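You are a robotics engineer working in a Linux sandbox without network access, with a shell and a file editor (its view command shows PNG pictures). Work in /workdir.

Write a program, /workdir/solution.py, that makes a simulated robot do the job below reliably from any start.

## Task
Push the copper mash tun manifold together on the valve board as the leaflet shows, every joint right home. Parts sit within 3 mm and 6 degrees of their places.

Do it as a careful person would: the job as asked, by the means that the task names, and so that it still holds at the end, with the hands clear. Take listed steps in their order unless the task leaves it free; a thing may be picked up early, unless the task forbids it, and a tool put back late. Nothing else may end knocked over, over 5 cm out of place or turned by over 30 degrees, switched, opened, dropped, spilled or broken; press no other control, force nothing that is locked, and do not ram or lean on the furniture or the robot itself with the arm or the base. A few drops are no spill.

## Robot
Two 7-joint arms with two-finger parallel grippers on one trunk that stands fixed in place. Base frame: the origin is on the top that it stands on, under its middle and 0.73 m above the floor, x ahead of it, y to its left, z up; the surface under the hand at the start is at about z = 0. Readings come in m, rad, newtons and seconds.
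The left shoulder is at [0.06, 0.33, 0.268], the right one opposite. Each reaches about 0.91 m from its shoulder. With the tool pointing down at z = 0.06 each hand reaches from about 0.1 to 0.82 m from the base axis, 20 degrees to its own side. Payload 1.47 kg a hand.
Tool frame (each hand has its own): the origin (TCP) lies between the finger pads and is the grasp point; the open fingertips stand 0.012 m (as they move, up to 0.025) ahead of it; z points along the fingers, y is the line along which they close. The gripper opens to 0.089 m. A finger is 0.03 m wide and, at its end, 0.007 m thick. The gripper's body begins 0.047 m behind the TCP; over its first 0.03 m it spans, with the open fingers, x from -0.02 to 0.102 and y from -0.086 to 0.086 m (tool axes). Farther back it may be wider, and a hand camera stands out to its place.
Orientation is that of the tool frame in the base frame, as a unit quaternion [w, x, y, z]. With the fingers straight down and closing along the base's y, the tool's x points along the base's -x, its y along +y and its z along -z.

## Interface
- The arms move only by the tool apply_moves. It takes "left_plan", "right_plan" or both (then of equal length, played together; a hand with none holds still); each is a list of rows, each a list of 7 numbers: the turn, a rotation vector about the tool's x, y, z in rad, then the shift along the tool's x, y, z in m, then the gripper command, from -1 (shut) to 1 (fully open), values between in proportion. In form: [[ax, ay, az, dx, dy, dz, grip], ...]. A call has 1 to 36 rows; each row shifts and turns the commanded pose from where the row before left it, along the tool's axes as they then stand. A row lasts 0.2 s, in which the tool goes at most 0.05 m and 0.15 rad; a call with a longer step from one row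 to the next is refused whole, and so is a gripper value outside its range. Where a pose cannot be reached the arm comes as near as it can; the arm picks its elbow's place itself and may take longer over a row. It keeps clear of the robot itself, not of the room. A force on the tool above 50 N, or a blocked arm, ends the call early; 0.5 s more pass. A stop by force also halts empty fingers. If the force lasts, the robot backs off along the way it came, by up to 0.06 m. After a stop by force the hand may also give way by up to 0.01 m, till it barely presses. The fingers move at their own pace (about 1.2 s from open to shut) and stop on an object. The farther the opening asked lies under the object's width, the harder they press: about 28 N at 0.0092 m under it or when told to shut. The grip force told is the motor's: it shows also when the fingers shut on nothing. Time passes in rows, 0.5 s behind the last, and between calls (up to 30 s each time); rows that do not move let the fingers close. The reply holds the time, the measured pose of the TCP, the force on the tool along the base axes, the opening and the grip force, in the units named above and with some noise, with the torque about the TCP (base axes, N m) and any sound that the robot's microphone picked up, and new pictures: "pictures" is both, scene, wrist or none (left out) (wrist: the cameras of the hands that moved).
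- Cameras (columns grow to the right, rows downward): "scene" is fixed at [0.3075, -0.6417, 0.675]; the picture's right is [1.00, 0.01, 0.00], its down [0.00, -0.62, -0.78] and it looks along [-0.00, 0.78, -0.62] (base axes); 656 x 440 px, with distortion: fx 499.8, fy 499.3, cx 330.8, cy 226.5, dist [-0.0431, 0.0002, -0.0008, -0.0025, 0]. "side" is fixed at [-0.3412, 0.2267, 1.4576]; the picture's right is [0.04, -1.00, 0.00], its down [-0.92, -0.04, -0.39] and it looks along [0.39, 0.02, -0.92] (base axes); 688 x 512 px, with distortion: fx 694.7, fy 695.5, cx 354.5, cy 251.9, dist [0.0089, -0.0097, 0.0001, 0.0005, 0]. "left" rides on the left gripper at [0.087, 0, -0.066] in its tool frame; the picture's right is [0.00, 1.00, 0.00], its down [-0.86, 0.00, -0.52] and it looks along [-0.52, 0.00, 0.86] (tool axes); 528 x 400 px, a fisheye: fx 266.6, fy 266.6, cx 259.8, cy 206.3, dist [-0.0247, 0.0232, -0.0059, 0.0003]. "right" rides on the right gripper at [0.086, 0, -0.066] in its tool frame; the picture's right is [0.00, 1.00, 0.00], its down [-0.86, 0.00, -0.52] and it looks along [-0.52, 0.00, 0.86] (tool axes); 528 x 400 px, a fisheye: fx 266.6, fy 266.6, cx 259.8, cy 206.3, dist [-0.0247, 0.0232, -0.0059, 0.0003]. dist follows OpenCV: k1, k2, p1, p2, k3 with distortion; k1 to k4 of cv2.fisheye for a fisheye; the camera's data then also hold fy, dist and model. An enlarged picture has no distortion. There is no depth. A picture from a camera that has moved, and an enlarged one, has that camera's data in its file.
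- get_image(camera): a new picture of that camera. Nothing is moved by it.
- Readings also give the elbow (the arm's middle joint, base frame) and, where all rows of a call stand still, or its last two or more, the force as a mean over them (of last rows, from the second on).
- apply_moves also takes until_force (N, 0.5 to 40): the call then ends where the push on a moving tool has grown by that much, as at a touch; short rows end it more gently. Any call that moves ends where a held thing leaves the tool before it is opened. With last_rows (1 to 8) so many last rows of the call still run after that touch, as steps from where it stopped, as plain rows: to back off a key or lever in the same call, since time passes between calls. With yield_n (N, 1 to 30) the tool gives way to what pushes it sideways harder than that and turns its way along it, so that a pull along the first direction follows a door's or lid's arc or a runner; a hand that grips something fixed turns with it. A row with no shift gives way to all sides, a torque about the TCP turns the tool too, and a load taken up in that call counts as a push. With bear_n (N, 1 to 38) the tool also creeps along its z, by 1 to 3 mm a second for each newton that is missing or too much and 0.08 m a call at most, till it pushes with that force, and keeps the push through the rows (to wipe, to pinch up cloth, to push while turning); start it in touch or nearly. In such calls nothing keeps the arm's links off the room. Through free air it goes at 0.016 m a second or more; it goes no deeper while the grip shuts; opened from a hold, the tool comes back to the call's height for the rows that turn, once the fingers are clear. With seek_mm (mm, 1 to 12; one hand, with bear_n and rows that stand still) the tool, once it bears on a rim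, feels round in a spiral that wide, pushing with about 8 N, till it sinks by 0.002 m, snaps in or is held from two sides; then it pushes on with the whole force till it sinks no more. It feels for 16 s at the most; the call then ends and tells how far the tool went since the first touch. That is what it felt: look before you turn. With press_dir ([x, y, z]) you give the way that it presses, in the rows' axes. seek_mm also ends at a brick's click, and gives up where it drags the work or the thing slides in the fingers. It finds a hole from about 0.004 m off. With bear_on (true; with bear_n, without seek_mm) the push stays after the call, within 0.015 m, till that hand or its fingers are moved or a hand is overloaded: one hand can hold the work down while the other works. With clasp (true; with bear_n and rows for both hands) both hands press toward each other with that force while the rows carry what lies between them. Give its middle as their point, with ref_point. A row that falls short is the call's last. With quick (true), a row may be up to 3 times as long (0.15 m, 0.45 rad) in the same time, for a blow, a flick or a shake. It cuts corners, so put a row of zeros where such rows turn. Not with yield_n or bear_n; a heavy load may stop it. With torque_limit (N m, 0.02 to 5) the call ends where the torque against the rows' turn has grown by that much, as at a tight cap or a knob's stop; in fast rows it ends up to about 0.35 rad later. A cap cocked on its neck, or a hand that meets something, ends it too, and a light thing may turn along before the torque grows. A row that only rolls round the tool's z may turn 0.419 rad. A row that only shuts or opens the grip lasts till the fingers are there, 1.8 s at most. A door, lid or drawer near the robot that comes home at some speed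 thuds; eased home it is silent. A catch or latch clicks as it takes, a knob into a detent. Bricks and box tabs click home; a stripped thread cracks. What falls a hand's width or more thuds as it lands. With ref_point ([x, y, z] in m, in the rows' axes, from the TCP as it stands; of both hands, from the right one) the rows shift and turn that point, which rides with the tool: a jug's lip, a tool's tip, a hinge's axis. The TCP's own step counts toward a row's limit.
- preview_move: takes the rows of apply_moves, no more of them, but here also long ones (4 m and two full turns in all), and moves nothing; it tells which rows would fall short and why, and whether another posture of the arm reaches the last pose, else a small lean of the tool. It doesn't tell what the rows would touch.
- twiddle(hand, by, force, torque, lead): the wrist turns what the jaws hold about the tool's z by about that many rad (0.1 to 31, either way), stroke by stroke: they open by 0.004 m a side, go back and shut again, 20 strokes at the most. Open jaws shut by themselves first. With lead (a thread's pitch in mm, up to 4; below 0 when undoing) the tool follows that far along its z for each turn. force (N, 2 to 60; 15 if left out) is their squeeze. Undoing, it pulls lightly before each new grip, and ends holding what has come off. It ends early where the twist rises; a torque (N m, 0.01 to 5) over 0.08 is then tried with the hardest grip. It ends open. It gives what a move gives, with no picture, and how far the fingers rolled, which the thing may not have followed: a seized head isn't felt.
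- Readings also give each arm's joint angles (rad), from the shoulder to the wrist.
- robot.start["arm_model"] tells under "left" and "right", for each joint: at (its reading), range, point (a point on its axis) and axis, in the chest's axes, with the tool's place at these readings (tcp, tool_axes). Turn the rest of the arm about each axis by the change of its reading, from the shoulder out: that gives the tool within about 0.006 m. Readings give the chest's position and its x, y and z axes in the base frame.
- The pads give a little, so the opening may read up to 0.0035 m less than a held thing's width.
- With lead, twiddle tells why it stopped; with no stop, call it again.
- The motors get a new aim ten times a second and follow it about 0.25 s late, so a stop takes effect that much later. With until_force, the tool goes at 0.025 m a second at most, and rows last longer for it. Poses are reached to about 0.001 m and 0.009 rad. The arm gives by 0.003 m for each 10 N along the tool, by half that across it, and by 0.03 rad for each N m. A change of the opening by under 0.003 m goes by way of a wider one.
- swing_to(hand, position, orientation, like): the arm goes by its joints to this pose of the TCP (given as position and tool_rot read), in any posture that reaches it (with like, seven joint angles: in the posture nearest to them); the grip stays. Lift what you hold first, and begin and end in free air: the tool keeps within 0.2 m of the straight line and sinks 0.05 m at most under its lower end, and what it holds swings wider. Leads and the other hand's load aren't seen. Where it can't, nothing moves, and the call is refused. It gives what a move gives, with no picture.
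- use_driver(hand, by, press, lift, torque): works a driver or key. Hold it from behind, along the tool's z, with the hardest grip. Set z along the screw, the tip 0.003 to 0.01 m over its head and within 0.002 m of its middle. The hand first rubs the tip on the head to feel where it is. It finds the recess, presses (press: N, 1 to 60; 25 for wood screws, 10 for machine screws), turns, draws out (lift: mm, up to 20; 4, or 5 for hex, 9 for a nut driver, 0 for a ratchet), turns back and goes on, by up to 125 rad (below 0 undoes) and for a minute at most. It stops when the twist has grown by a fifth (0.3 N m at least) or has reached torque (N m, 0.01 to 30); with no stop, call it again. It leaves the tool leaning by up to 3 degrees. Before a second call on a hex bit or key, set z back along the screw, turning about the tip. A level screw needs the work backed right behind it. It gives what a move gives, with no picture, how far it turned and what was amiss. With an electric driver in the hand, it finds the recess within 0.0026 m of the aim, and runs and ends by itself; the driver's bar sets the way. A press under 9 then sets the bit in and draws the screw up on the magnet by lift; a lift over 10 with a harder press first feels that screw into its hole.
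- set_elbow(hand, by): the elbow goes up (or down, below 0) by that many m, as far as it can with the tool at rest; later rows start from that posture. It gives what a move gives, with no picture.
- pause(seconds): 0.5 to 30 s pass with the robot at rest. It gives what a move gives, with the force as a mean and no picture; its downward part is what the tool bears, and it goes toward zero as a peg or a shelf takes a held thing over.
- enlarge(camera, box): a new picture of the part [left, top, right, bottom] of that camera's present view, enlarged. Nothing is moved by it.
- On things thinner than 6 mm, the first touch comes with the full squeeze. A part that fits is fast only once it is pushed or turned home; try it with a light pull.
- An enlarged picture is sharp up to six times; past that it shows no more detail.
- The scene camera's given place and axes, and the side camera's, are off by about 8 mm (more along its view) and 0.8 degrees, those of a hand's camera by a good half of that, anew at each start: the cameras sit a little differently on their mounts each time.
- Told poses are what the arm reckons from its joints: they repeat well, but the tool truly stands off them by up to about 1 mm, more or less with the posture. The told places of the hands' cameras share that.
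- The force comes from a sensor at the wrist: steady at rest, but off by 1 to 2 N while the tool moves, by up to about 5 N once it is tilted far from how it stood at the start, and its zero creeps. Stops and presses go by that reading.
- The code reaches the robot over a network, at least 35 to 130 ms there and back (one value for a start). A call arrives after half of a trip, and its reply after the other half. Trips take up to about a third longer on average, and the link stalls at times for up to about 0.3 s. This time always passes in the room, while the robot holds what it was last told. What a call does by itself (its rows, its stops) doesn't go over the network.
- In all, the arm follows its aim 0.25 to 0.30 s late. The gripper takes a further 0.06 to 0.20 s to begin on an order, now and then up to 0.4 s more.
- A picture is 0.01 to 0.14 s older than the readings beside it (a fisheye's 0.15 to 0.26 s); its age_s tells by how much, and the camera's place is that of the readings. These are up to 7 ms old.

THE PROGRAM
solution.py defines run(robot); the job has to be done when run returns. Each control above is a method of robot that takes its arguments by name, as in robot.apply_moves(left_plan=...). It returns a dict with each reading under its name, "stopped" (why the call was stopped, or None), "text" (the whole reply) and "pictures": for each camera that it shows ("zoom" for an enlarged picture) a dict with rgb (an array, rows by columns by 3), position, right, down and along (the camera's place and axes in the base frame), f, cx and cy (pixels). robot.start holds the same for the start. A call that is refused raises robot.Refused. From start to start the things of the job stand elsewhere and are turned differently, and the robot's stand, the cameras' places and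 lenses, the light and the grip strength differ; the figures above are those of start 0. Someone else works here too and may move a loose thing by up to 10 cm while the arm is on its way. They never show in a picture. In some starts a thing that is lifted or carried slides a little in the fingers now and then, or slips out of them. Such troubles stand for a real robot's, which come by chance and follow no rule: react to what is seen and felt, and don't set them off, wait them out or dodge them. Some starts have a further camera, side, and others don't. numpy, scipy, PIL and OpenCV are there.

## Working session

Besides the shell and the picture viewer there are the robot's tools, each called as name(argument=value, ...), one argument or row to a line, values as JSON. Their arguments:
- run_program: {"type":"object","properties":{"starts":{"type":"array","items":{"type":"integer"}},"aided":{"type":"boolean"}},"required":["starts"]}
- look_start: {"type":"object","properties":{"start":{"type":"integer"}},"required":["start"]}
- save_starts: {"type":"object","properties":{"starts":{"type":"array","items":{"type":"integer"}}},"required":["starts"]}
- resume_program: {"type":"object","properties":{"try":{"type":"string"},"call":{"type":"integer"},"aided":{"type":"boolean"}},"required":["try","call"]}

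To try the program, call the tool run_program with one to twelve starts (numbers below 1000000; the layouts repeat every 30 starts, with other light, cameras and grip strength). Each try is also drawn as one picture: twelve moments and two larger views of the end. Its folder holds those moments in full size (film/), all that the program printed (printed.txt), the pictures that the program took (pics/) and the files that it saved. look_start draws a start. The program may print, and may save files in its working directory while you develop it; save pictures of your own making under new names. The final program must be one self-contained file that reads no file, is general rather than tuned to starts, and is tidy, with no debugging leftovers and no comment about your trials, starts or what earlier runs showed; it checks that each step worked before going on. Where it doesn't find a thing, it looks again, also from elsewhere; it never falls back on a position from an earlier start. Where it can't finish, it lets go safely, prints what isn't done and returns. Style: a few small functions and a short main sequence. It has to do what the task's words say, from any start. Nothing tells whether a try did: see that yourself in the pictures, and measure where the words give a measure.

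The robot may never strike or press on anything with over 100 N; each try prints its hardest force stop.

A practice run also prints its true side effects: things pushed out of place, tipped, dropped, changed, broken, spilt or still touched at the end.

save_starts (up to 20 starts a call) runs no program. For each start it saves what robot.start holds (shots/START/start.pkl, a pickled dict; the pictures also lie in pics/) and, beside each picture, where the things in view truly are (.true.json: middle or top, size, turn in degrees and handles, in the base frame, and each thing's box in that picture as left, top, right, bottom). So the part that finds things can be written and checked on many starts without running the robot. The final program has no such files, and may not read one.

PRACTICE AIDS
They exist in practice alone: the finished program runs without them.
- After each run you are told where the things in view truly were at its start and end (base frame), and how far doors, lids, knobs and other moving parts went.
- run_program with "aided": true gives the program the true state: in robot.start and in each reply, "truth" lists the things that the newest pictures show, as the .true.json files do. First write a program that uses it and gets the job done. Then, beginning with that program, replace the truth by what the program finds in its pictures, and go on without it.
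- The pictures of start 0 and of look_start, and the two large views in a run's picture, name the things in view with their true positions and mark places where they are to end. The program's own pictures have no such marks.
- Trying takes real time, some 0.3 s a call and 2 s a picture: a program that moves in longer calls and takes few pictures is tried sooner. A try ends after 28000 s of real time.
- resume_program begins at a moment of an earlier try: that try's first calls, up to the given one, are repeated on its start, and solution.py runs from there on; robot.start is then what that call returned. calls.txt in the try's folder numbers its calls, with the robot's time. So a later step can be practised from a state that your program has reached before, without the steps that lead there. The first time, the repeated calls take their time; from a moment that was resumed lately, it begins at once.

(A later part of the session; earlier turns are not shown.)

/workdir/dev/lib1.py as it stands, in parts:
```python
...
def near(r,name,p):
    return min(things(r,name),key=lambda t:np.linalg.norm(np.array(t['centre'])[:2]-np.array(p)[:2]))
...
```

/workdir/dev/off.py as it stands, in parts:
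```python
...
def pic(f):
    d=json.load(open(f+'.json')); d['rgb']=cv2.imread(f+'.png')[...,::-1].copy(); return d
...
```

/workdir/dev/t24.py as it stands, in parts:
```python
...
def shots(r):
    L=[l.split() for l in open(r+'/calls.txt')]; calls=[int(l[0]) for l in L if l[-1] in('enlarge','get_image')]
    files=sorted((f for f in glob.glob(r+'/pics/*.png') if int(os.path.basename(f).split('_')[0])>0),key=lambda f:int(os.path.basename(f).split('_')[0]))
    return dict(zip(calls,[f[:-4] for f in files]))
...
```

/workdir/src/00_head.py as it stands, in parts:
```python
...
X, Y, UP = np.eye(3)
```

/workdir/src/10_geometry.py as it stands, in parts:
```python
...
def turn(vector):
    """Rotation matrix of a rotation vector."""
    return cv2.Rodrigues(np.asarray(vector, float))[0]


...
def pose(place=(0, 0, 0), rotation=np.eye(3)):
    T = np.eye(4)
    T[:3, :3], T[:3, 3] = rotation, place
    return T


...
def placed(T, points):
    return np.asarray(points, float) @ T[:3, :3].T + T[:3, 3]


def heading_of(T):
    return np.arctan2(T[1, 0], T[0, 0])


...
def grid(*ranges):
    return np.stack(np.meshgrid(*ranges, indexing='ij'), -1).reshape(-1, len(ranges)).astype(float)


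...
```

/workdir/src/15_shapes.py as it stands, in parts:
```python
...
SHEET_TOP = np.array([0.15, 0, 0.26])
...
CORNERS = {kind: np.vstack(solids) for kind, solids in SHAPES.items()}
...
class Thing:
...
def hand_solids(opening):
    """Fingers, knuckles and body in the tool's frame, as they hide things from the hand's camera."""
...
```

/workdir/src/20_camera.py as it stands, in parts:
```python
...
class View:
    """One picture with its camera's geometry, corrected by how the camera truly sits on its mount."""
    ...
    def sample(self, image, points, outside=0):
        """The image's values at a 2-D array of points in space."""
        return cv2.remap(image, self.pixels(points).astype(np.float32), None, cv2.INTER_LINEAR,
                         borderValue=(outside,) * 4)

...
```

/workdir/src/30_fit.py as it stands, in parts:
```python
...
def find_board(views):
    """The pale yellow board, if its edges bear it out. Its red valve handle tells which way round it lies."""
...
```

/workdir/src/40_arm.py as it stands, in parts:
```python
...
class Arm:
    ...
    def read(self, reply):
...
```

View /tmp/m.png

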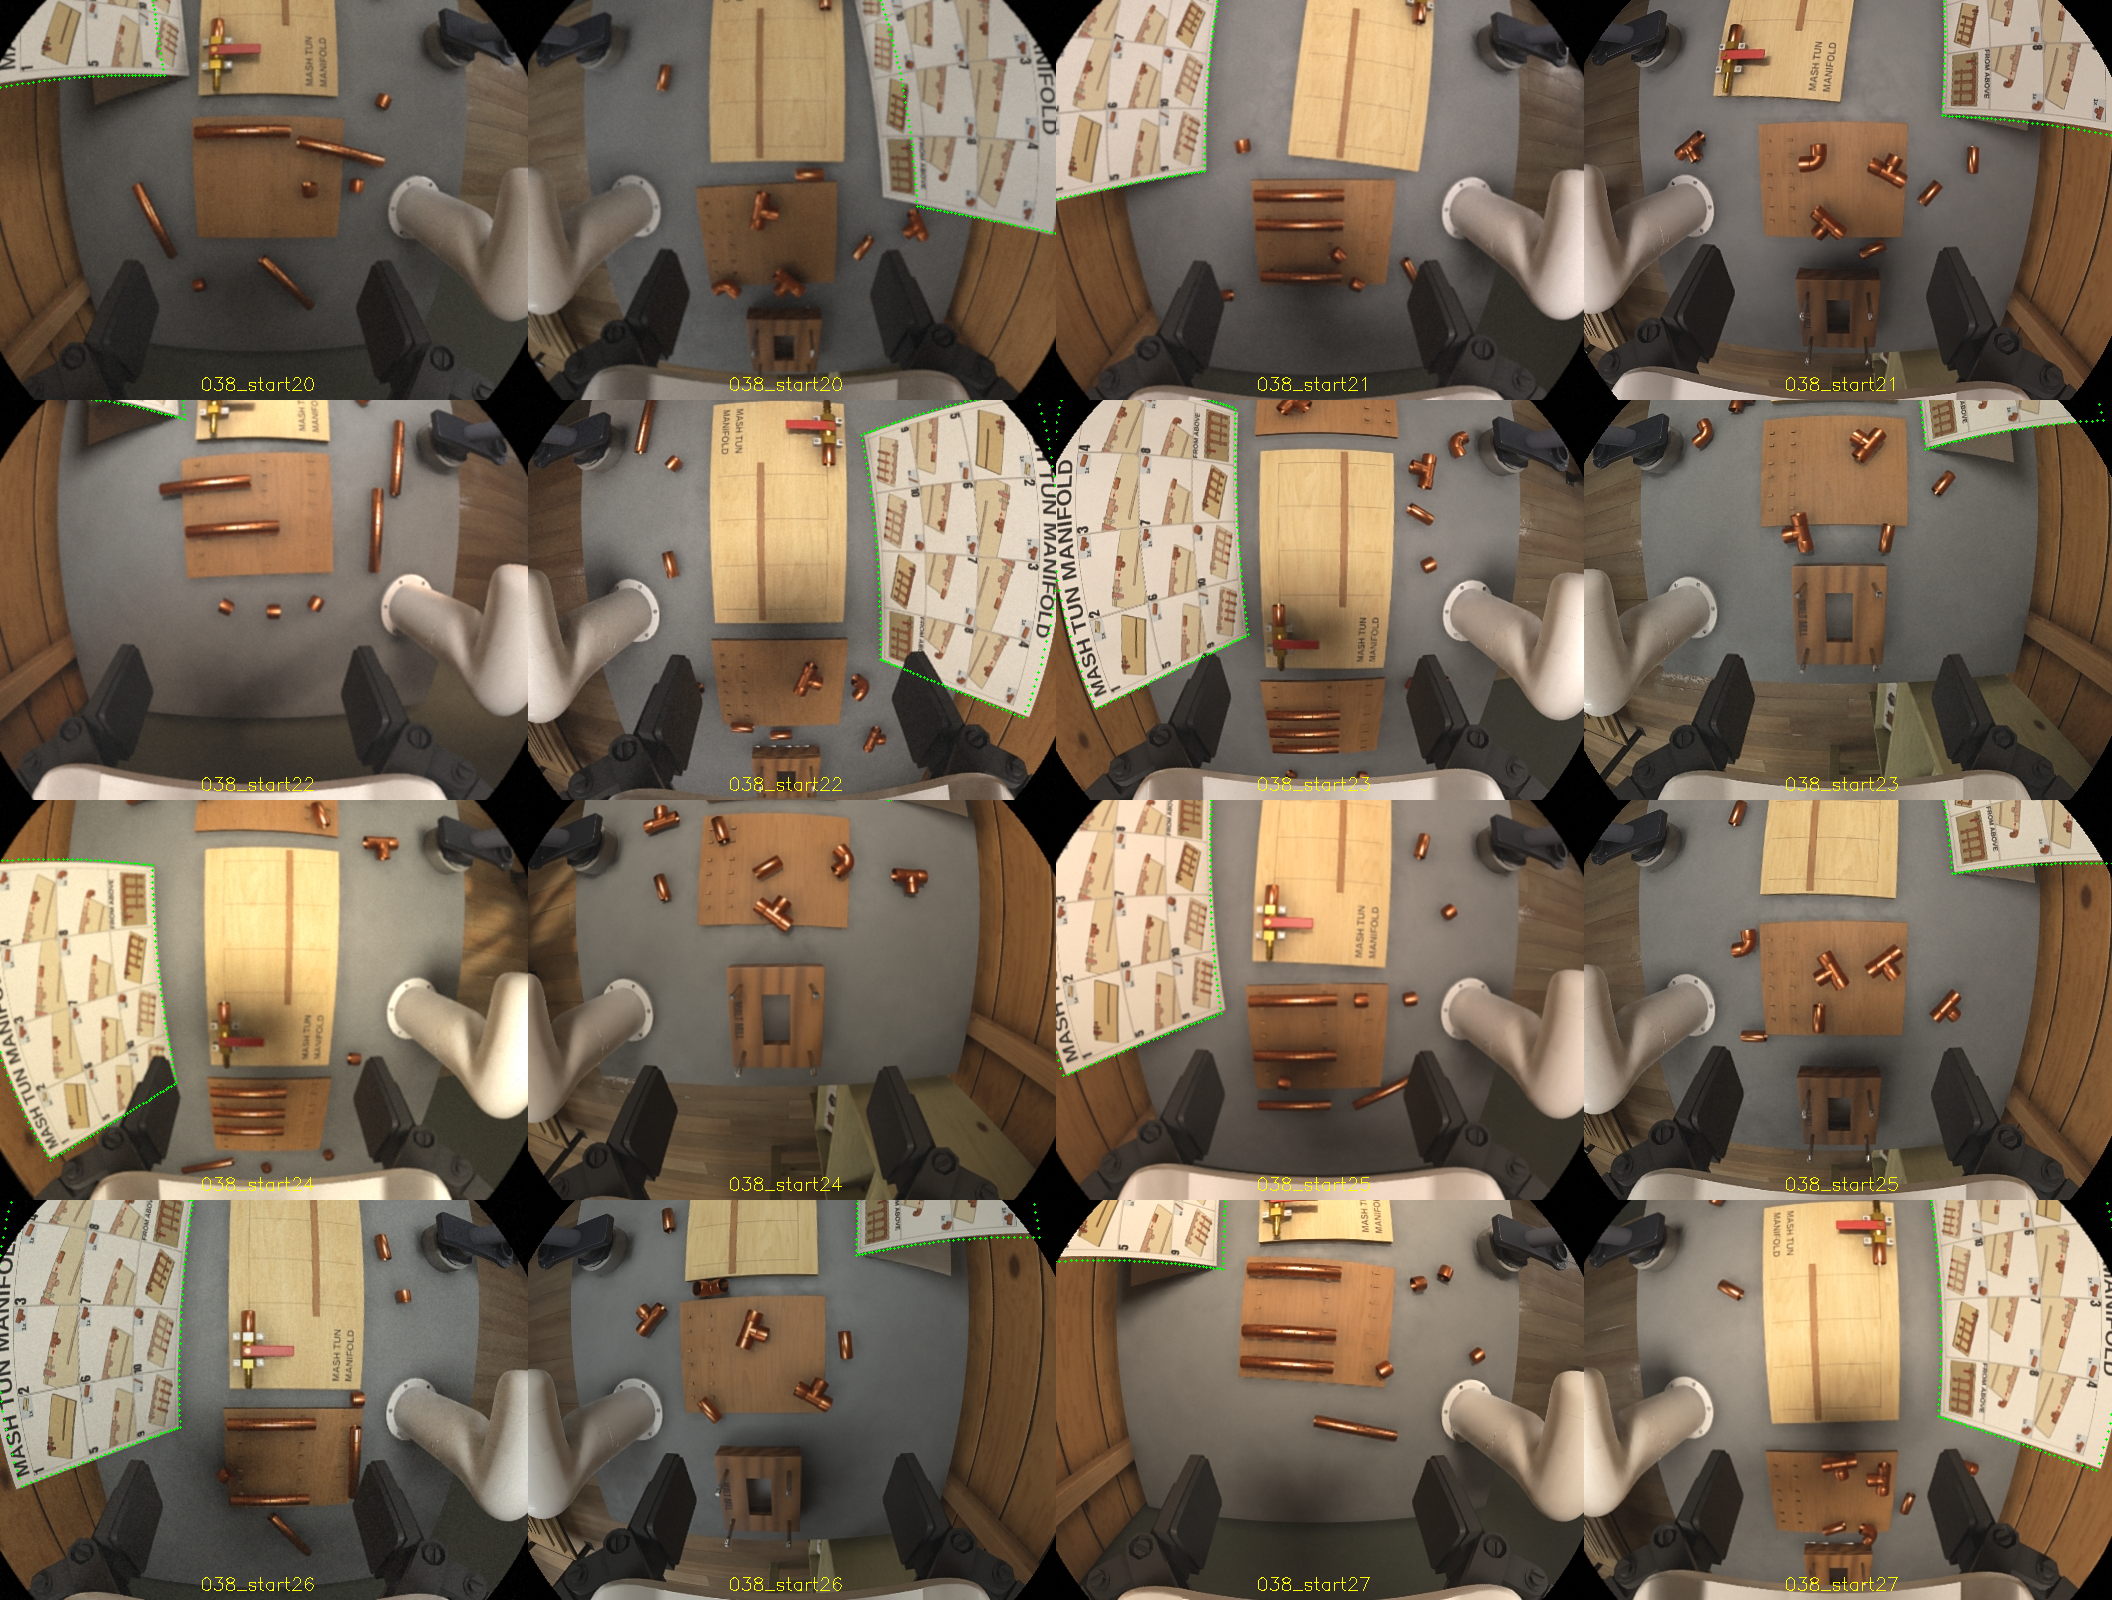

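```bash
cd /workdir && cat > dev/t49.py <<'E'
exec(open('/workdir/dev/t24.py').read().split("if __name__")[0])
from multiprocessing import Pool
old=find_leaflet
def find_leaflet2(views, near):
    def border(margin):
        foot = grid((-margin / 0.3,), np.linspace(-0.2, 0.2, 12))
        sides = grid(np.linspace(0.05, 0.9, 10), (-0.211 - margin, 0.211 + margin))
        return np.vstack([foot, sides]) @ [SHEET_TOP, Y]

    best = np.array([near[0] + 0.21, near[1], 0])
    for step, count, margin in ((0.008, 18, 0.011), (0.003, 4, 0.006)):
        steps = np.arange(-count, count + 1) * step
        turns = np.array([turn(yaw * UP) for yaw in best[2] + 4 * steps[abs(steps) < 0.07]])
        places = grid(steps, steps, [0]) + (*best[:2], 0)
        top=None
        for R in turns:
            inner, outer = (places[:, None] + border(m) @ R.T for m in (-margin, margin))
            score = seen = 0
            for view in views:
                known = (view.sample(view.blind, inner, 1) | view.sample(view.blind, outer, 1)) == 0
                fall = (view.sample(view.logs, inner) - view.sample(view.logs, outer))[..., 2]
                score += np.sum(known * np.clip(fall / 0.4, -0.5, 1), 1); seen+=known.sum(1)
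            i=np.argmax(score)
            if top is None or score[i]>top[0]: top=(score[i],seen[i],pose(places[i],R))
        T=top[2]
        best = np.array([*T[:2, 3], heading_of(T)])
    return Thing('leaflet', T),top[0],top[1]
def one(r):
    S=shots(r); cs=sorted(S)[:2]
    if len(cs)<2 or any('zoom' in S[c] for c in cs): return r
    V=[]
    for c in cs:
        p=pic(S[c]); v=View(p,np.zeros(6)); lens=pose((0.087,0,-0.066),np.column_stack([(0,1,0),(-.857,0,-.516),(-.516,0,.857)])); now=v.told@inv(lens)
        V.append(View(p,np.zeros(6),[placed(now,s) for s in hand_solids(0.089)]))
    b=find_board(V)
    if not b: return r+' no board'
    c=placed(b.T,CORNERS['board'].mean(0)); L=old(V,c); t=time.time(); M,s,n=find_leaflet2(V,c); t=time.time()-t
    return f"{r[5:]:12} rel {(M.place-c)[:2].round(3)} yaw {np.degrees(heading_of(M.T)):5.1f} score {s:.0f}/{n} {s/n:.2f} old-new {((L.place-M.place)[:2]*1e3).round()} {np.degrees(heading_of(L.T)-heading_of(M.T)):.1f}  {t:.1f}s"
if __name__=='__main__':
    for l in Pool(2).map(one,sorted(glob.glob('runs/03[35678]_*'))): print(l)
E
timeout 550 python3 dev/t49.py
```

```text
033_start1   rel [0.205 0.003] yaw   1.1 score 19/19 0.99 old-new [ 0. -3.] 0.0  0.8s
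033_start10  rel [ 0.21  -0.039] yaw   0.5 score 35/35 0.99 old-new [ 1. -4.] 0.7  0.9s
033_start16  rel [0.167 0.048] yaw   3.2 score 33/33 0.99 old-new [1. 0.] -0.7  0.8s
033_start2   rel [0.143 0.   ] yaw   0.0 score 25/25 0.98 old-new [-2.  0.] 0.0  0.8s
033_start3   rel [ 0.157 -0.044] yaw   2.5 score 25/35 0.71 old-new [0. 2.] 0.0  0.7s
033_start4   rel [0.175 0.056] yaw  -3.7 score 35/35 0.99 old-new [3. 2.] 0.0  0.8s
033_start5   rel [ 0.207 -0.066] yaw   1.1 score 34/34 1.00 old-new [ 4. -3.] 1.1  0.7s
033_start6   rel [0.223 0.048] yaw  -1.8 score 33/34 0.98 old-new [-2.  0.] 0.5  0.7s
033_start7   rel [ 0.205 -0.031] yaw   1.1 score 34/35 0.97 old-new [ 0. -6.] 1.4  0.8s
033_start8   rel [0.17  0.006] yaw  -7.3 score 23/23 1.00 old-new [ 3. -1.] 0.0  0.8s
035_start11  rel [ 0.165 -0.022] yaw   4.8 score 33/34 0.97 old-new [3. 1.] 0.0  0.8s
035_start12  rel [0.215 0.003] yaw   1.1 score 26/26 0.99 old-new [ 1. -3.] -1.1  0.7s
035_start13  rel [ 0.159 -0.051] yaw  -3.7 score 31/32 0.96 old-new [ 3. -2.] 1.1  0.8s
035_start14  rel [ 0.157 -0.008] yaw   0.0 score 24/24 0.99 old-new [ 0. -3.] 0.0  0.7s
035_start15  rel [0.157 0.   ] yaw   3.2 score 33/34 0.96 old-new [ 0. -5.] -0.7  0.7s
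035_start17  rel [ 0.151 -0.018] yaw   0.5 score 34/34 1.00 old-new [1. 2.] 0.7  0.8s
035_start18  rel [ 0.202 -0.09 ] yaw  -0.5 score 35/35 0.99 old-new [-2. -6.] 0.5  0.8s
035_start19  rel [0.202 0.107] yaw   1.6 score 19/19 0.99 old-new [ 3. -1.] -1.4  0.7s
035_start33  rel [ 0.162 -0.029] yaw   4.4 score 29/35 0.83 old-new [-4.  2.] -1.8  0.8s
035_start34  rel [0.178 0.064] yaw  -4.8 score 34/35 0.97 old-new [ 1. -5.] 1.1  0.7s
035_start36  rel [0.221 0.045] yaw  -1.1 score 34/34 0.99 old-new [0. 3.] 0.0  1.0s
035_start8   rel [0.173 0.003] yaw  -7.3 score 23/23 1.00 old-new [0. 2.] 0.0  0.8s
036_start60  rel [0.194 0.046] yaw   3.7 score 22/22 1.00 old-new [ 1. -3.] 1.1  0.8s
036_start61  rel [ 0.21  -0.002] yaw  -1.8 score 17/17 1.00 old-new [0. 2.] 0.7  0.8s
036_start62  rel [0.144 0.004] yaw  -0.7 score 25/25 0.98 old-new [-3. -4.] 0.7  0.7s
036_start63  rel [ 0.157 -0.026] yaw   1.8 score 35/35 0.99 old-new [ 0. -1.] 0.7  0.7s
036_start64  rel [0.175 0.056] yaw  -3.7 score 35/35 1.00 old-new [3. 2.] 0.0  0.8s
036_start65  rel [ 0.21  -0.072] yaw   2.5 score 34/35 0.97 old-new [1. 3.] -0.2  0.8s
036_start66  rel [0.221 0.048] yaw  -1.8 score 33/34 0.98 old-new [0. 0.] 0.7  0.8s
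036_start67  rel [ 0.205 -0.032] yaw  -0.7 score 32/34 0.94 old-new [0. 0.] 0.7  0.8s
036_start68  rel [0.173 0.003] yaw  -6.0 score 23/23 1.00 old-new [0. 2.] -0.2  0.8s
036_start69  rel [ 0.197 -0.026] yaw  -6.2 score 34/34 0.99 old-new [-2. -6.] 1.1  0.8s
036_start70  rel [ 0.205 -0.042] yaw  -0.7 score 31/34 0.92 old-new [ 5. -1.] 1.8  0.8s
036_start76  rel [0.17  0.051] yaw   1.1 score 30/34 0.88 old-new [3. 2.] 0.0  0.7s
037_start65  rel [ 0.21  -0.072] yaw   2.5 score 34/35 0.97 old-new [1. 3.] -0.2  0.7s
037_start71  rel [ 0.162 -0.014] yaw   4.4 score 33/34 0.98 old-new [59. 24.] 0.7  0.8s
037_start72  rel [0.213 0.003] yaw   1.8 score 27/27 1.00 old-new [-2.  2.] -0.7  0.9s
037_start73  rel [ 0.162 -0.042] yaw  -4.8 score 33/34 0.97 old-new [ 1. -6.] 1.1  0.7s
037_start74  rel [ 0.157 -0.005] yaw   0.7 score 24/25 0.98 old-new [ 0. -1.] -0.7  0.7s
037_start77  rel [ 0.154 -0.011] yaw   0.5 score 34/35 0.98 old-new [-2.  0.] -0.5  0.8s
037_start78  rel [ 0.202 -0.096] yaw  -1.8 score 34/34 1.00 old-new [-2.  0.] 0.7  0.8s
037_start79  rel [0.202 0.104] yaw   2.3 score 18/22 0.84 old-new [-2.  2.] 0.2  0.8s
038_start20  rel [ 0.165 -0.056] yaw   8.0 score 32/34 0.94 old-new [ 61. -13.] 3.0  0.7s
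038_start21  rel [ 0.274 -0.005] yaw  -3.7 score 34/34 1.00 old-new [1. 0.] 0.0  0.8s
038_start22  rel [ 0.175 -0.069] yaw   7.3 score 27/29 0.93 old-new [-2.  0.] 0.0  1.0s
038_start23  rel [ 0.154 -0.077] yaw   1.1 score 32/32 1.00 old-new [-2. -3.] 1.1  0.7s
038_start24  rel [0.197 0.032] yaw   2.3 score 20/22 0.89 old-new [3. 0.] 0.2  0.7s
038_start25  rel [0.197 0.072] yaw   3.7 score 34/34 1.00 old-new [3. 3.] -1.1  0.8s
038_start26  rel [0.197 0.061] yaw  -4.4 score 35/35 1.00 old-new [-2. -2.] 0.7  0.8s
038_start27  rel [0.194 0.019] yaw   1.8 score 29/34 0.85 old-new [-4.  2.] 0.5  0.8s
038_start28  rel [0.173 0.072] yaw  -5.0 score 34/35 0.96 old-new [0. 2.] 0.2  0.8s
038_start29  rel [0.2   0.013] yaw  -3.7 score 28/28 1.00 old-new [ 0. -2.] 0.0  0.7s
```

```bash
cd /workdir && cat > dev/t50.py <<'E'
# features that moved between the first frames and the last frame of each film, on the leaflet
import cv2,glob,sys,numpy as np
sift=cv2.SIFT_create(contrastThreshold=0.02); cells=[]
for r in sys.argv[1:]:
    F=sorted(glob.glob(r+'/film/*.png')); last=cv2.imread(F[-1]); k2,d2=sift.detectAndCompute(last,None); res=[]
    for f in F[:2]:
        a=cv2.imread(f); k1,d1=sift.detectAndCompute(a,None)
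        for m,n in cv2.BFMatcher().knnMatch(d1,d2,k=2):
            if m.distance<0.5*n.distance: res.append((*k1[m.queryIdx].pt,*k2[m.trainIdx].pt))
    res=np.array(res); d=np.linalg.norm(res[:,2:]-res[:,:2],axis=1); mv=(d>0.7)&(d<60)
    print(r[5:],len(res),'moved',mv.sum(),'median px',np.median(d[mv]).round(1) if mv.any() else 0)
    g=[cv2.cvtColor(cv2.imread(f),cv2.COLOR_BGR2GRAY) for f in (F[0],F[-1])]
    im=np.dstack([g[0],g[0],g[1]]); cv2.putText(im,r[5:],(5,25),0,0.8,(0,255,255),2); cells.append(cv2.resize(im,(440,330),interpolation=cv2.INTER_AREA))
while len(cells)%4: cells.append(np.zeros_like(cells[0]))
cv2.imwrite('/tmp/m.png',np.vstack([np.hstack(cells[i:i+4]) for i in range(0,len(cells),4)]))
E
python3 dev/t50.py runs/03[356]_* | tr '\n' ';'; echo; python3 dev/t50.py runs/03[78]_* | tr '\n' ';'
```

```text
033_start1 397 moved 48 median px 0.9;033_start10 456 moved 29 median px 1.0;033_start16 339 moved 33 median px 1.0;033_start2 539 moved 53 median px 1.3;033_start3 331 moved 26 median px 1.1;033_start4 428 moved 53 median px 1.0;033_start5 353 moved 49 median px 1.1;033_start6 481 moved 53 median px 1.0;033_start7 412 moved 28 median px 1.5;033_start8 305 moved 23 median px 1.1;035_start11 343 moved 48 median px 1.1;035_start12 431 moved 58 median px 1.2;035_start13 342 moved 47 median px 1.2;035_start14 515 moved 60 median px 1.2;035_start15 378 moved 199 median px 1.4;035_start17 381 moved 32 median px 0.9;035_start18 507 moved 46 median px 1.8;035_start19 423 moved 52 median px 1.3;035_start33 492 moved 29 median px 1.1;035_start34 320 moved 29 median px 1.0;035_start36 333 moved 38 median px 1.1;035_start8 229 moved 90 median px 1.8;036_start60 370 moved 29 median px 0.9;036_start61 360 moved 30 median px 1.1;036_start62 369 moved 41 median px 1.2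;036_start63 475 moved 49 median px 1.4;036_start64 460 moved 59 median px 1.1;036_start65 390 moved 20 median px 0.9;036_start66 537 moved 40 median px 1.0;036_start67 492 moved 47 median px 1.1;036_start68 381 moved 41 median px 1.3;036_start69 421 moved 43 median px 1.2;036_start70 354 moved 17 median px 1.1;036_start76 356 moved 50 median px 1.1;
037_start65 418 moved 41 median px 1.3;037_start71 259 moved 97 median px 38.1;037_start72 408 moved 46 median px 1.0;037_start73 382 moved 222 median px 3.2;037_start74 370 moved 45 median px 1.1;037_start77 445 moved 49 median px 1.4;037_start78 464 moved 47 median px 1.3;037_start79 399 moved 33 median px 0.9;038_start20 131 moved 32 median px 1.1;038_start21 324 moved 31 median px 0.9;038_start22 459 moved 31 median px 1.2;038_start23 354 moved 40 median px 1.1;038_start24 404 moved 52 median px 1.6;038_start25 391 moved 52 median px 1.0;038_start26 214 moved 18 median px 1.2;038_start27 428 moved 33 median px 1.1;038_start28 407 moved 36 median px 1.1;038_start29 277 moved 32 median px 1.0;
```

View /tmp/m.png

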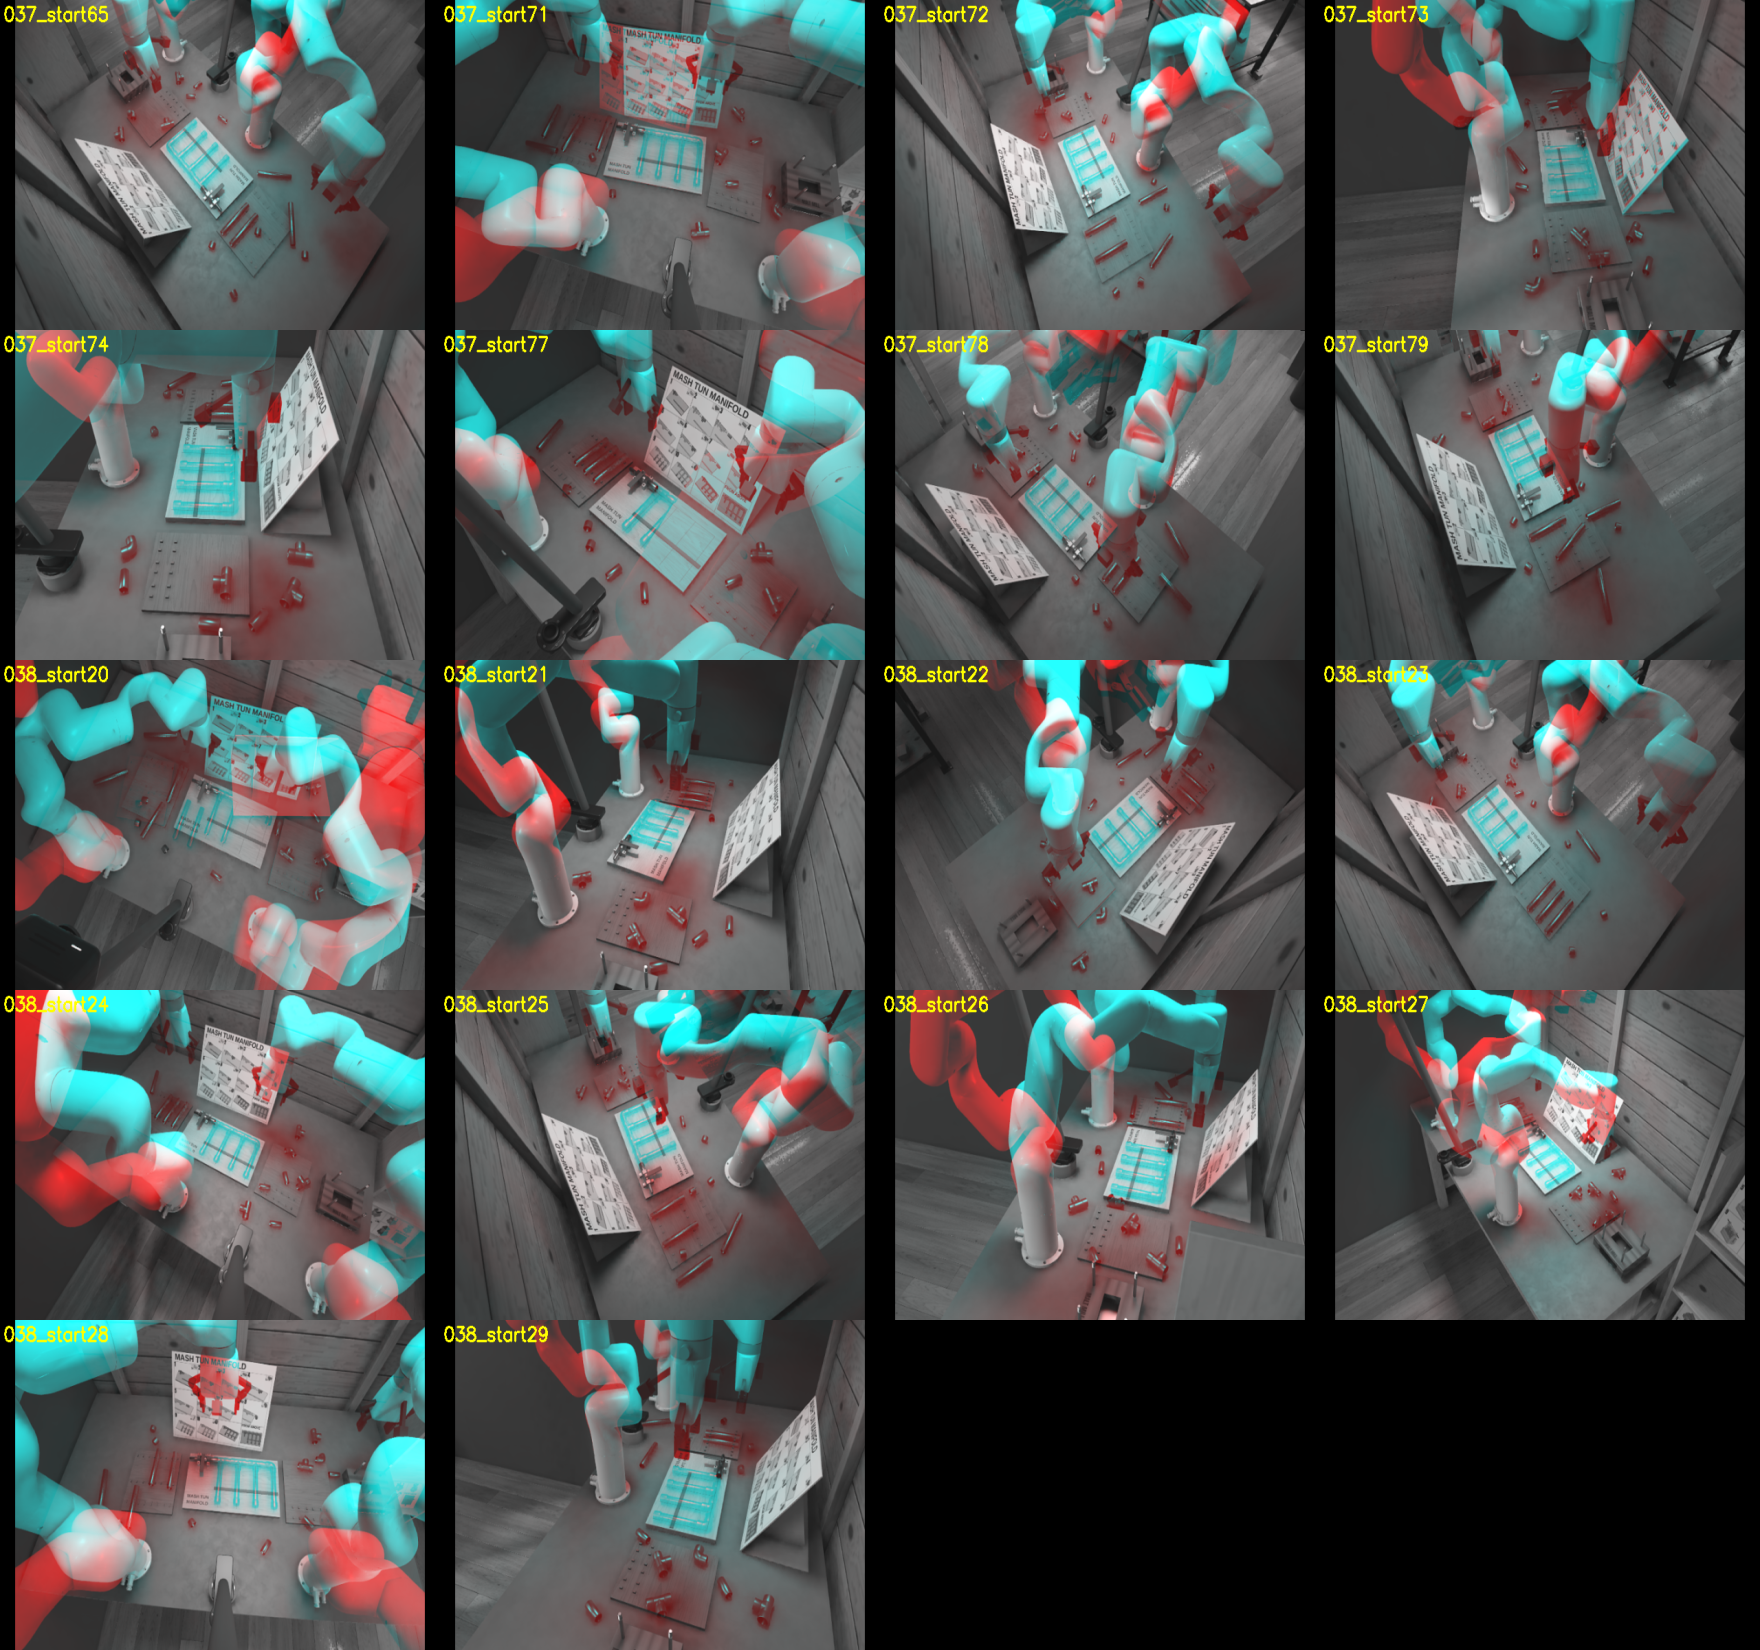

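```bash
cd /workdir && cat > dev/t51.py <<'E'
import cv2,glob,sys,numpy as np
sift=cv2.SIFT_create(contrastThreshold=0.02)
for r in sys.argv[1:]:
    F=sorted(glob.glob(r+'/film/*.png')); K=[sift.detectAndCompute(cv2.imread(f),None) for f in F]; out=''
    for f,(k1,d1) in zip(F,K):
        k2,d2=K[-1]
        res=np.array([(*k1[m.queryIdx].pt,*k2[m.trainIdx].pt) for m,n in cv2.BFMatcher().knnMatch(d1,d2,k=2) if m.distance<0.5*n.distance])
        d=np.linalg.norm(res[:,2:]-res[:,:2],axis=1); mv=(d>0.7)&(d<60); out+=f" {f.split('_')[-1][:-4]}:{mv.sum()}/{len(d)}"
    print(r[5:],out)
E
python3 dev/t51.py runs/037_start73 runs/035_start15 runs/035_start8; for r in 037_start73 035_start15 035_start8; do echo $r; grep -E "calibrated|FETCHED|recognise2|plan " runs/$r/log.txt | awk '/calibrated/{print} /recognise2/{a=$0} /plan/{p=$0} /FETCHED/{print substr(a,1,80), substr(p,index(p,"plan"),80)}' | head -12| cut -c1-200; done
```

```text
037_start73  0s:97/207 50s:125/175 106s:96/134 187s:18/127 295s:18/138 465s:16/116 708s:20/139 876s:20/142 1088s:21/127 1341s:24/144 1652s:23/123 1911s:0/618
035_start15  0s:70/191 54s:129/187 113s:96/155 192s:91/147 300s:50/124 470s:10/130 644s:10/98 836s:11/77 1030s:15/179 1270s:16/188 1570s:29/226 1783s:0/798
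035_start8  0s:53/150 55s:37/79 109s:30/60 182s:33/66 302s:33/60 461s:32/62 668s:32/57 870s:30/57 1091s:36/68 1346s:9/67 1655s:14/75 1876s:0/525
037_start73
[33 46s] calibrated right [-4.1 -4.4  0.1 -8.2  4.2  6.4] board [ 0.4316 -0.1156  0.0175] 87.5 err [ 1.2 -0.4  0. ] leaflet [ 0.5148 -0.2149  0.    ]
[59 80s] calibrated left [ 3.5 -4.3  0.6  4.7  5.2  3.3] board [ 0.4316 -0.1156  0.0175] 87.5 err [ 1.2 -0.4  0. ] leaflet [ 0.5148 -0.2149  0.    ]
[179 261s]   recognise2 1.2s short pipe [ 0.1548 -0.2668  0.0108] yaw 153 tilt 3 plan 1.6s right cost 1.54 w 0.046 z [-0.25 -0.6  -0.76] lay z [-0.64  0.03 -0.76
[245 347s]   recognise2 1.4s tee [ 0.3236 -0.5005  0.022 ] yaw -56 tilt 0.5 q 0. plan 1.1s right cost 0.24 w 0.044 z [ 0.  0. -1.] lay z [-0.   -0.01 -1.  ]
[310 436s]   recognise2 1.3s short pipe [ 0.1815 -0.5087  0.0109] yaw 87 tilt 1. plan 1.5s right cost 0.47 w 0.022 z [ 0.02  0.3  -0.96] lay z [ 0.01  0.27 -0.96
[374 517s]   recognise2 1.5s tee [ 0.3685 -0.5648  0.0217] yaw 177 tilt 0.5 q 0. plan 1.0s right cost 0.24 w 0.044 z [ 0.  0. -1.] lay z [ 0.    0.01 -1.  ]
[438 600s]   recognise2 1.5s short pipe [ 0.5122 -0.6051  0.0102] yaw -128 tilt  plan 1.4s right cost 0.23 w 0.022 z [ 0. -0. -1.] lay z [ 0.    0.02 -1.  ]
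[529 731s]   recognise2 6.1s elbow [ 0.1211 -0.687   0.0071] yaw -118 tilt 44.3  plan 6.5s right cost 0.63 w 0.062 z [-0.04 -0.02 -1.  ] lay z [ 0.36 -0.37 -0.86
[596 830s]   recognise2 1.6s drilled pipe [ 0.1419 -0.124   0.0104] yaw 115 tilt plan 1.3s right cost 0.47 w 0.022 z [ 0.13 -0.27 -0.96] lay z [-0.29  0.01 -0.96
[663 929s]   recognise2 1.5s drilled pipe [0.3998 0.1945 0.0196] yaw 4 tilt 0.2  plan 1.2s right cost 0.75 w 0.022 z [ 0. -0. -1.] lay z [ 0. -0. -1.]
[728 1025s]   recognise2 1.4s drilled pipe [0.395  0.2458 0.0181] yaw 4 tilt 0.2 plan 1.3s left cost 0.63 w 0.022 z [ 0. -0. -1.] lay z [-0.  0. -1.]
[796 1121s]   recognise2 1.4s drilled pipe [0.4408 0.3615 0.0103] yaw 6 tilt 0.7 plan 1.2s left cost 0.63 w 0.022 z [ 0. -0. -1.] lay z [-0.01  0.   -1.  ]
035_start15
[33 46s] calibrated right [ -4.8   2.1  -2.5   8.6  -9.3 -10.6] board [ 0.4162 -0.09    0.0175] 90.72 err [-0.4 -0.9 -0. ] leaflet [ 0.5042 -0.1515  0.    ]
[59 81s] calibrated left [ 0.6  1.7  5.1 -6.6  0.1 -2.1] board [ 0.4162 -0.09    0.0175] 90.72 err [-0.4 -0.9 -0. ] leaflet [ 0.5042 -0.1515  0.    ]
[103 150s]   recognise2 1.4s tee [ 0.4865 -0.4652  0.0182] yaw 62 tilt 11.9 q 0. plan 0.9s right cost 0.65 w 0.044 z [-0.17  0.09 -0.98] lay z [-0.    0.07 -1.  
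[166 238s]   recognise2 1.2s short pipe [ 0.5921 -0.395   0.0105] yaw -113 tilt  plan 1.5s right cost 0.59 w 0.022 z [ 0.12  0.27 -0.96] lay z [ 0.01 -0.32 -0.95
[230 325s]   recognise2 1.4s tee [ 0.1908 -0.5077  0.0136] yaw -124 tilt 13.9 q  plan 1.2s right cost 0.82 w 0.062 z [-0.24  0.17 -0.96] lay z [ 0.52  0.01 -0.86
[297 414s]   recognise2 1.3s short pipe [ 0.5856 -0.5769  0.0105] yaw 135 tilt 2 plan 1.4s right cost 0.36 w 0.022 z [-0. -0. -1.] lay z [ 0.   -0.05 -1.  ]
[363 503s]   recognise2 1.4s tee [ 0.3205 -0.5781  0.0226] yaw -55 tilt 0.9 q 0. plan 1.0s right cost 0.29 w 0.044 z [ 0.01  0.01 -1.  ] lay z [ 0. -0. -1.]
[491 664s]   recognise2 1.4s short pipe [ 0.1099 -0.5724  0.0107] yaw -109 tilt  plan 1.4s right cost 0.25 w 0.022 z [ 0. -0. -1.] lay z [-0.    0.02 -1.  ]
[557 755s]   recognise2 1.4s elbow [ 0.3843 -0.446   0.0227] yaw -100 tilt 0.5 q plan 1.1s right cost 0.24 w 0.044 z [ 0.  0. -1.] lay z [-0.01 -0.   -1.  ]
[624 844s]   recognise2 6.7s [0.387 0.101 0.023] plan 1.2s right cost 0.35 w 0.022 z [-0. -0. -1.] lay z [-0. -0. -1.]
[688 942s]   recognise2 1.6s drilled pipe [0.3883 0.1519 0.0198] yaw -0 tilt 0.8 plan 1.4s right cost 0.37 w 0.022 z [-0. -0. -1.] lay z [ 0.01  0.   -1.  ]
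[755 1034s]   recognise2 1.4s drilled pipe [0.1194 0.124  0.0119] yaw 112 tilt 0 plan 1.4s right cost 0.50 w 0.022 z [-0. -0. -1.] lay z [-0. -0. -1.]
035_start8
[33 47s] calibrated right [-3.2 -1.4 -3.3 -2.1  3.3 -4.6] board [ 0.2736 -0.3233  0.0175] -90.99 err [-0.9 -0.1 -0. ] leaflet [ 0.5288 -0.2661  0.    ]
[59 81s] calibrated left [-4.1 -4.7  6.5 -0.1 -5.  -0.8] board [ 0.2736 -0.3233  0.0175] -90.99 err [-0.9 -0.1 -0. ] leaflet [ 0.5288 -0.2661  0.    ]
[107 153s]   recognise2 1.6s tee [ 0.1428 -0.2422  0.0129] yaw 52 tilt 1.4 q 0.8 plan 1.3s right cost 0.88 w 0.044 z [-0.33 -0.4  -0.85] lay z [ 0.01  0.51 -0.86
[170 239s]   recognise2 1.3s short pipe [ 0.3902 -0.555   0.0198] yaw 163 tilt 4 plan 27.7s right cost 0.23 w 0.022 z [-0. -0. -1.] lay z [-0.   -0.08 -1.  ]
[234 346s]   recognise2 1.3s tee [ 0.0593 -0.4262  0.0126] yaw -159 tilt 0.9 q 0 plan 1.3s right cost 1.64 w 0.027 z [ 0.6   0.23 -0.76] lay z [ 0.02  0.63 -0.77
[300 433s]   recognise2 1.3s short pipe [ 0.5171 -0.5491  0.0104] yaw -161 tilt  plan 1.4s right cost 0.25 w 0.022 z [ 0. -0. -1.] lay z [ 0.    0.08 -1.  ]
[364 514s]   recognise2 1.4s tee [ 0.5057 -0.6734  0.0125] yaw -87 tilt 1.3 q 0. plan 0.8s right cost 0.35 w 0.044 z [-0.02 -0.   -1.  ] lay z [ 0.    0.01 -1.  
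[443 659s]   recognise2 1.3s short pipe [ 0.3467 -0.6416  0.0185] yaw -109 tilt  plan 1.3s right cost 0.23 w 0.022 z [ 0. -0. -1.] lay z [ 0.    0.09 -1.  ]
[509 748s]   recognise2 1.3s elbow [ 0.1158 -0.5881  0.0122] yaw -130 tilt 1.2 q plan 0.9s right cost 0.24 w 0.044 z [-0.  0. -1.] lay z [ 0.    0.02 -1.  ]
[575 836s]   recognise2 6.4s [ 0.459 -0.064  0.013] plan 20.4s right cost 0.88 w 0.022 z [-0. -0. -1.] lay z [-0.  0. -1.]
[646 960s]   recognise2 1.4s drilled pipe [ 0.1396 -0.0148  0.01  ] yaw 49 tilt  plan 16.4s right cost 0.23 w 0.022 z [ 0. -0. -1.] lay z [ 0. -0. -1.]
[717 1072s]   recognise2 1.3s drilled pipe [0.3883 0.1046 0.019 ] yaw -0 tilt 0. plan 1.7s right cost 0.40 w 0.022 z [-0. -0. -1.] lay z [ 0.    0.02 -1.  ]
```

```bash
cd /workdir && awk '{t=$2+0} t>=100 && t<=190' runs/037_start73/log.txt | cut -c1-190 | grep -v "recognise1" | head -30; echo; awk '{t=$2+0} t>=192 && t<=240' runs/035_start15/log.txt | cut -c1-190 | head -20; echo;  awk '{t=$2+0} t>=1091 && t<=1346' runs/035_start8/log.txt | grep -E "recognise2|plan|JOINED|FETCHED|With" | cut -c1-150
```

```text
[97 134s] PREPARED ['right', 'left'] 16 mill [ 0.007 -0.571  0.029]
[104 157s]   recognise2 1.3s tee [ 0.5061 -0.4977  0.0131] yaw -133 tilt 0.7 q 0.91 | copper tee err [ 0.5 -0.7 -0.8] dyaw -0.2 ttilt 0
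[104 157s]   plan 0.9s right cost 0.27 w 0.044 z [ 0.01 -0.01 -1.  ] lay z [-0. -0. -1.]
[109 168s]   confirmed True tee 237/263 0.0s | copper tee err [ 1.  -0.3 -0.8] dyaw -0.1 ttilt 0
[119 190s]   stop: stopped in row 10 (right hand): the held thing left the tool
[119 190s] With 0 parts fitted: the tee has slipped.

[134 196s]   confirmed True tee 245/272 0.0s | copper tee err [ 0.4 -1.  -0.2] dyaw -0.5 ttilt 0
[144 207s]   carried 0.0s 
[147 209s]   confirmed True tee 131/145 0.0s | copper tee err [-0.1 -0.8  0. ] dyaw -0.5 ttilt 0
[147 209s]   confirmed True stub 46/53 0.1s 
[150 217s]     creep miss [-0.3  0.4 -0. ] F [-1.3  1.4 -0.4]
[151 220s]     creep miss [ 0.   0.6 -0. ] F [-1.1  2.5  0.5]
[152 220s]     creep miss [0.2 0.8 0. ] F [-1.6  2.4 -2.8]
[153 221s]     creep miss [ 0.5 -0.1 -0.2] F [-0.5  5.   1.3]
[159 226s]   confirmed True tee 212/238 0.4s | copper tee err [-0.5  0.2 -0.4] dyaw 0.7 ttilt 0
[159 226s]   measured 0 [ 0.5 -0.9] fault 1.0 right
[159 226s] JOINED 0 right 1 0.96 0:[0.5 -0.9]T[0.2 -0. ]
[166 238s]   recognise2 1.2s short pipe [ 0.5921 -0.395   0.0105] yaw -113 tilt 1.6 q 0.88 | short pipe err [-0.9  1.  -0.5] dyaw 179.7 ttilt 0
[166 238s]   plan 1.5s right cost 0.59 w 0.022 z [ 0.12  0.27 -0.96] lay z [ 0.01 -0.32 -0.95]

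[735 1106s] FETCHED drilled pipe [-0.1876  0.0623  0.0104]
[740 1109s]   recognise2 1.7s drilled pipe [ 0.3395 -0.136   0.026 ] yaw 89 tilt 1.2 q 0.89 | drilled pipe err [-0.5  1.  -2. ] dyaw -0.4 ttilt 11
[740 1109s]   recognise2 6.1s [ 0.34  -0.137  0.031]
[776 1167s] JOINED 9 right -1 1.33 0:[0.3 -1.1]T[0.9 -1.2] 2:[-0.6 -2.5]T[0.7 -2.5] 4:[-0.2 -1.9]T[0.6 -1.9] 6:[0.6 -0.8]T[0.8 -0.9] 7:[-1.1 -0.3]T[0.
[782 1173s]   recognise2 1.4s drilled pipe [0.4081 0.2179 0.0162] yaw 91 tilt 5.1 q 0.91 | drilled pipe err [ 0.1 -1.1 -0.8] dyaw 0.7 ttilt 12
[782 1173s]   plan 1.4s right cost 0.68 w 0.022 z [-0.01  0.52 -0.85] lay z [-0.6   0.01 -0.8 ]
[802 1208s] FETCHED drilled pipe [0.1148 0.1184 0.0107]
[808 1214s]   recognise2 1.5s drilled pipe [ 0.3897 -0.4409  0.0267] yaw 179 tilt 0.6 q 0.94 | drilled pipe err [-0.3  0.1 -1.3] dyaw 0.1 ttilt 11
[846 1282s] JOINED 10 right 1 1.17 0:[0.3 -1.1]T[0.8 -1.2] 2:[-0.6 -2.5]T[0.7 -2.5] 4:[-0.2 -1.9]T[0.5 -1.8] 6:[-0.2 -1.2]T[0.9 -1. ] 7:[-1.1 -0.3]T[0
[852 1289s]   recognise2 1.0s stop end [ 0.5208 -0.0077  0.0128] yaw 3 tilt 1.4 q 0.87 | stop end err [-0.2  0.3 -1.2] dyaw -0.4 ttilt 0
[852 1289s]   plan 1.8s right cost 0.27 w 0.027 z [ 0. -0. -1.] lay z [ 0.02 -0.   -1.  ]
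[871 1328s] FETCHED stop end [0.0799 0.1547 0.0128]
[877 1334s]   recognise2 1.0s stop end [ 0.4271 -0.4051  0.0309] yaw 178 tilt 3.0 q 0.90 | stop end err [-0.9  0.9 -0.1] dyaw -1.4 ttilt 0
```

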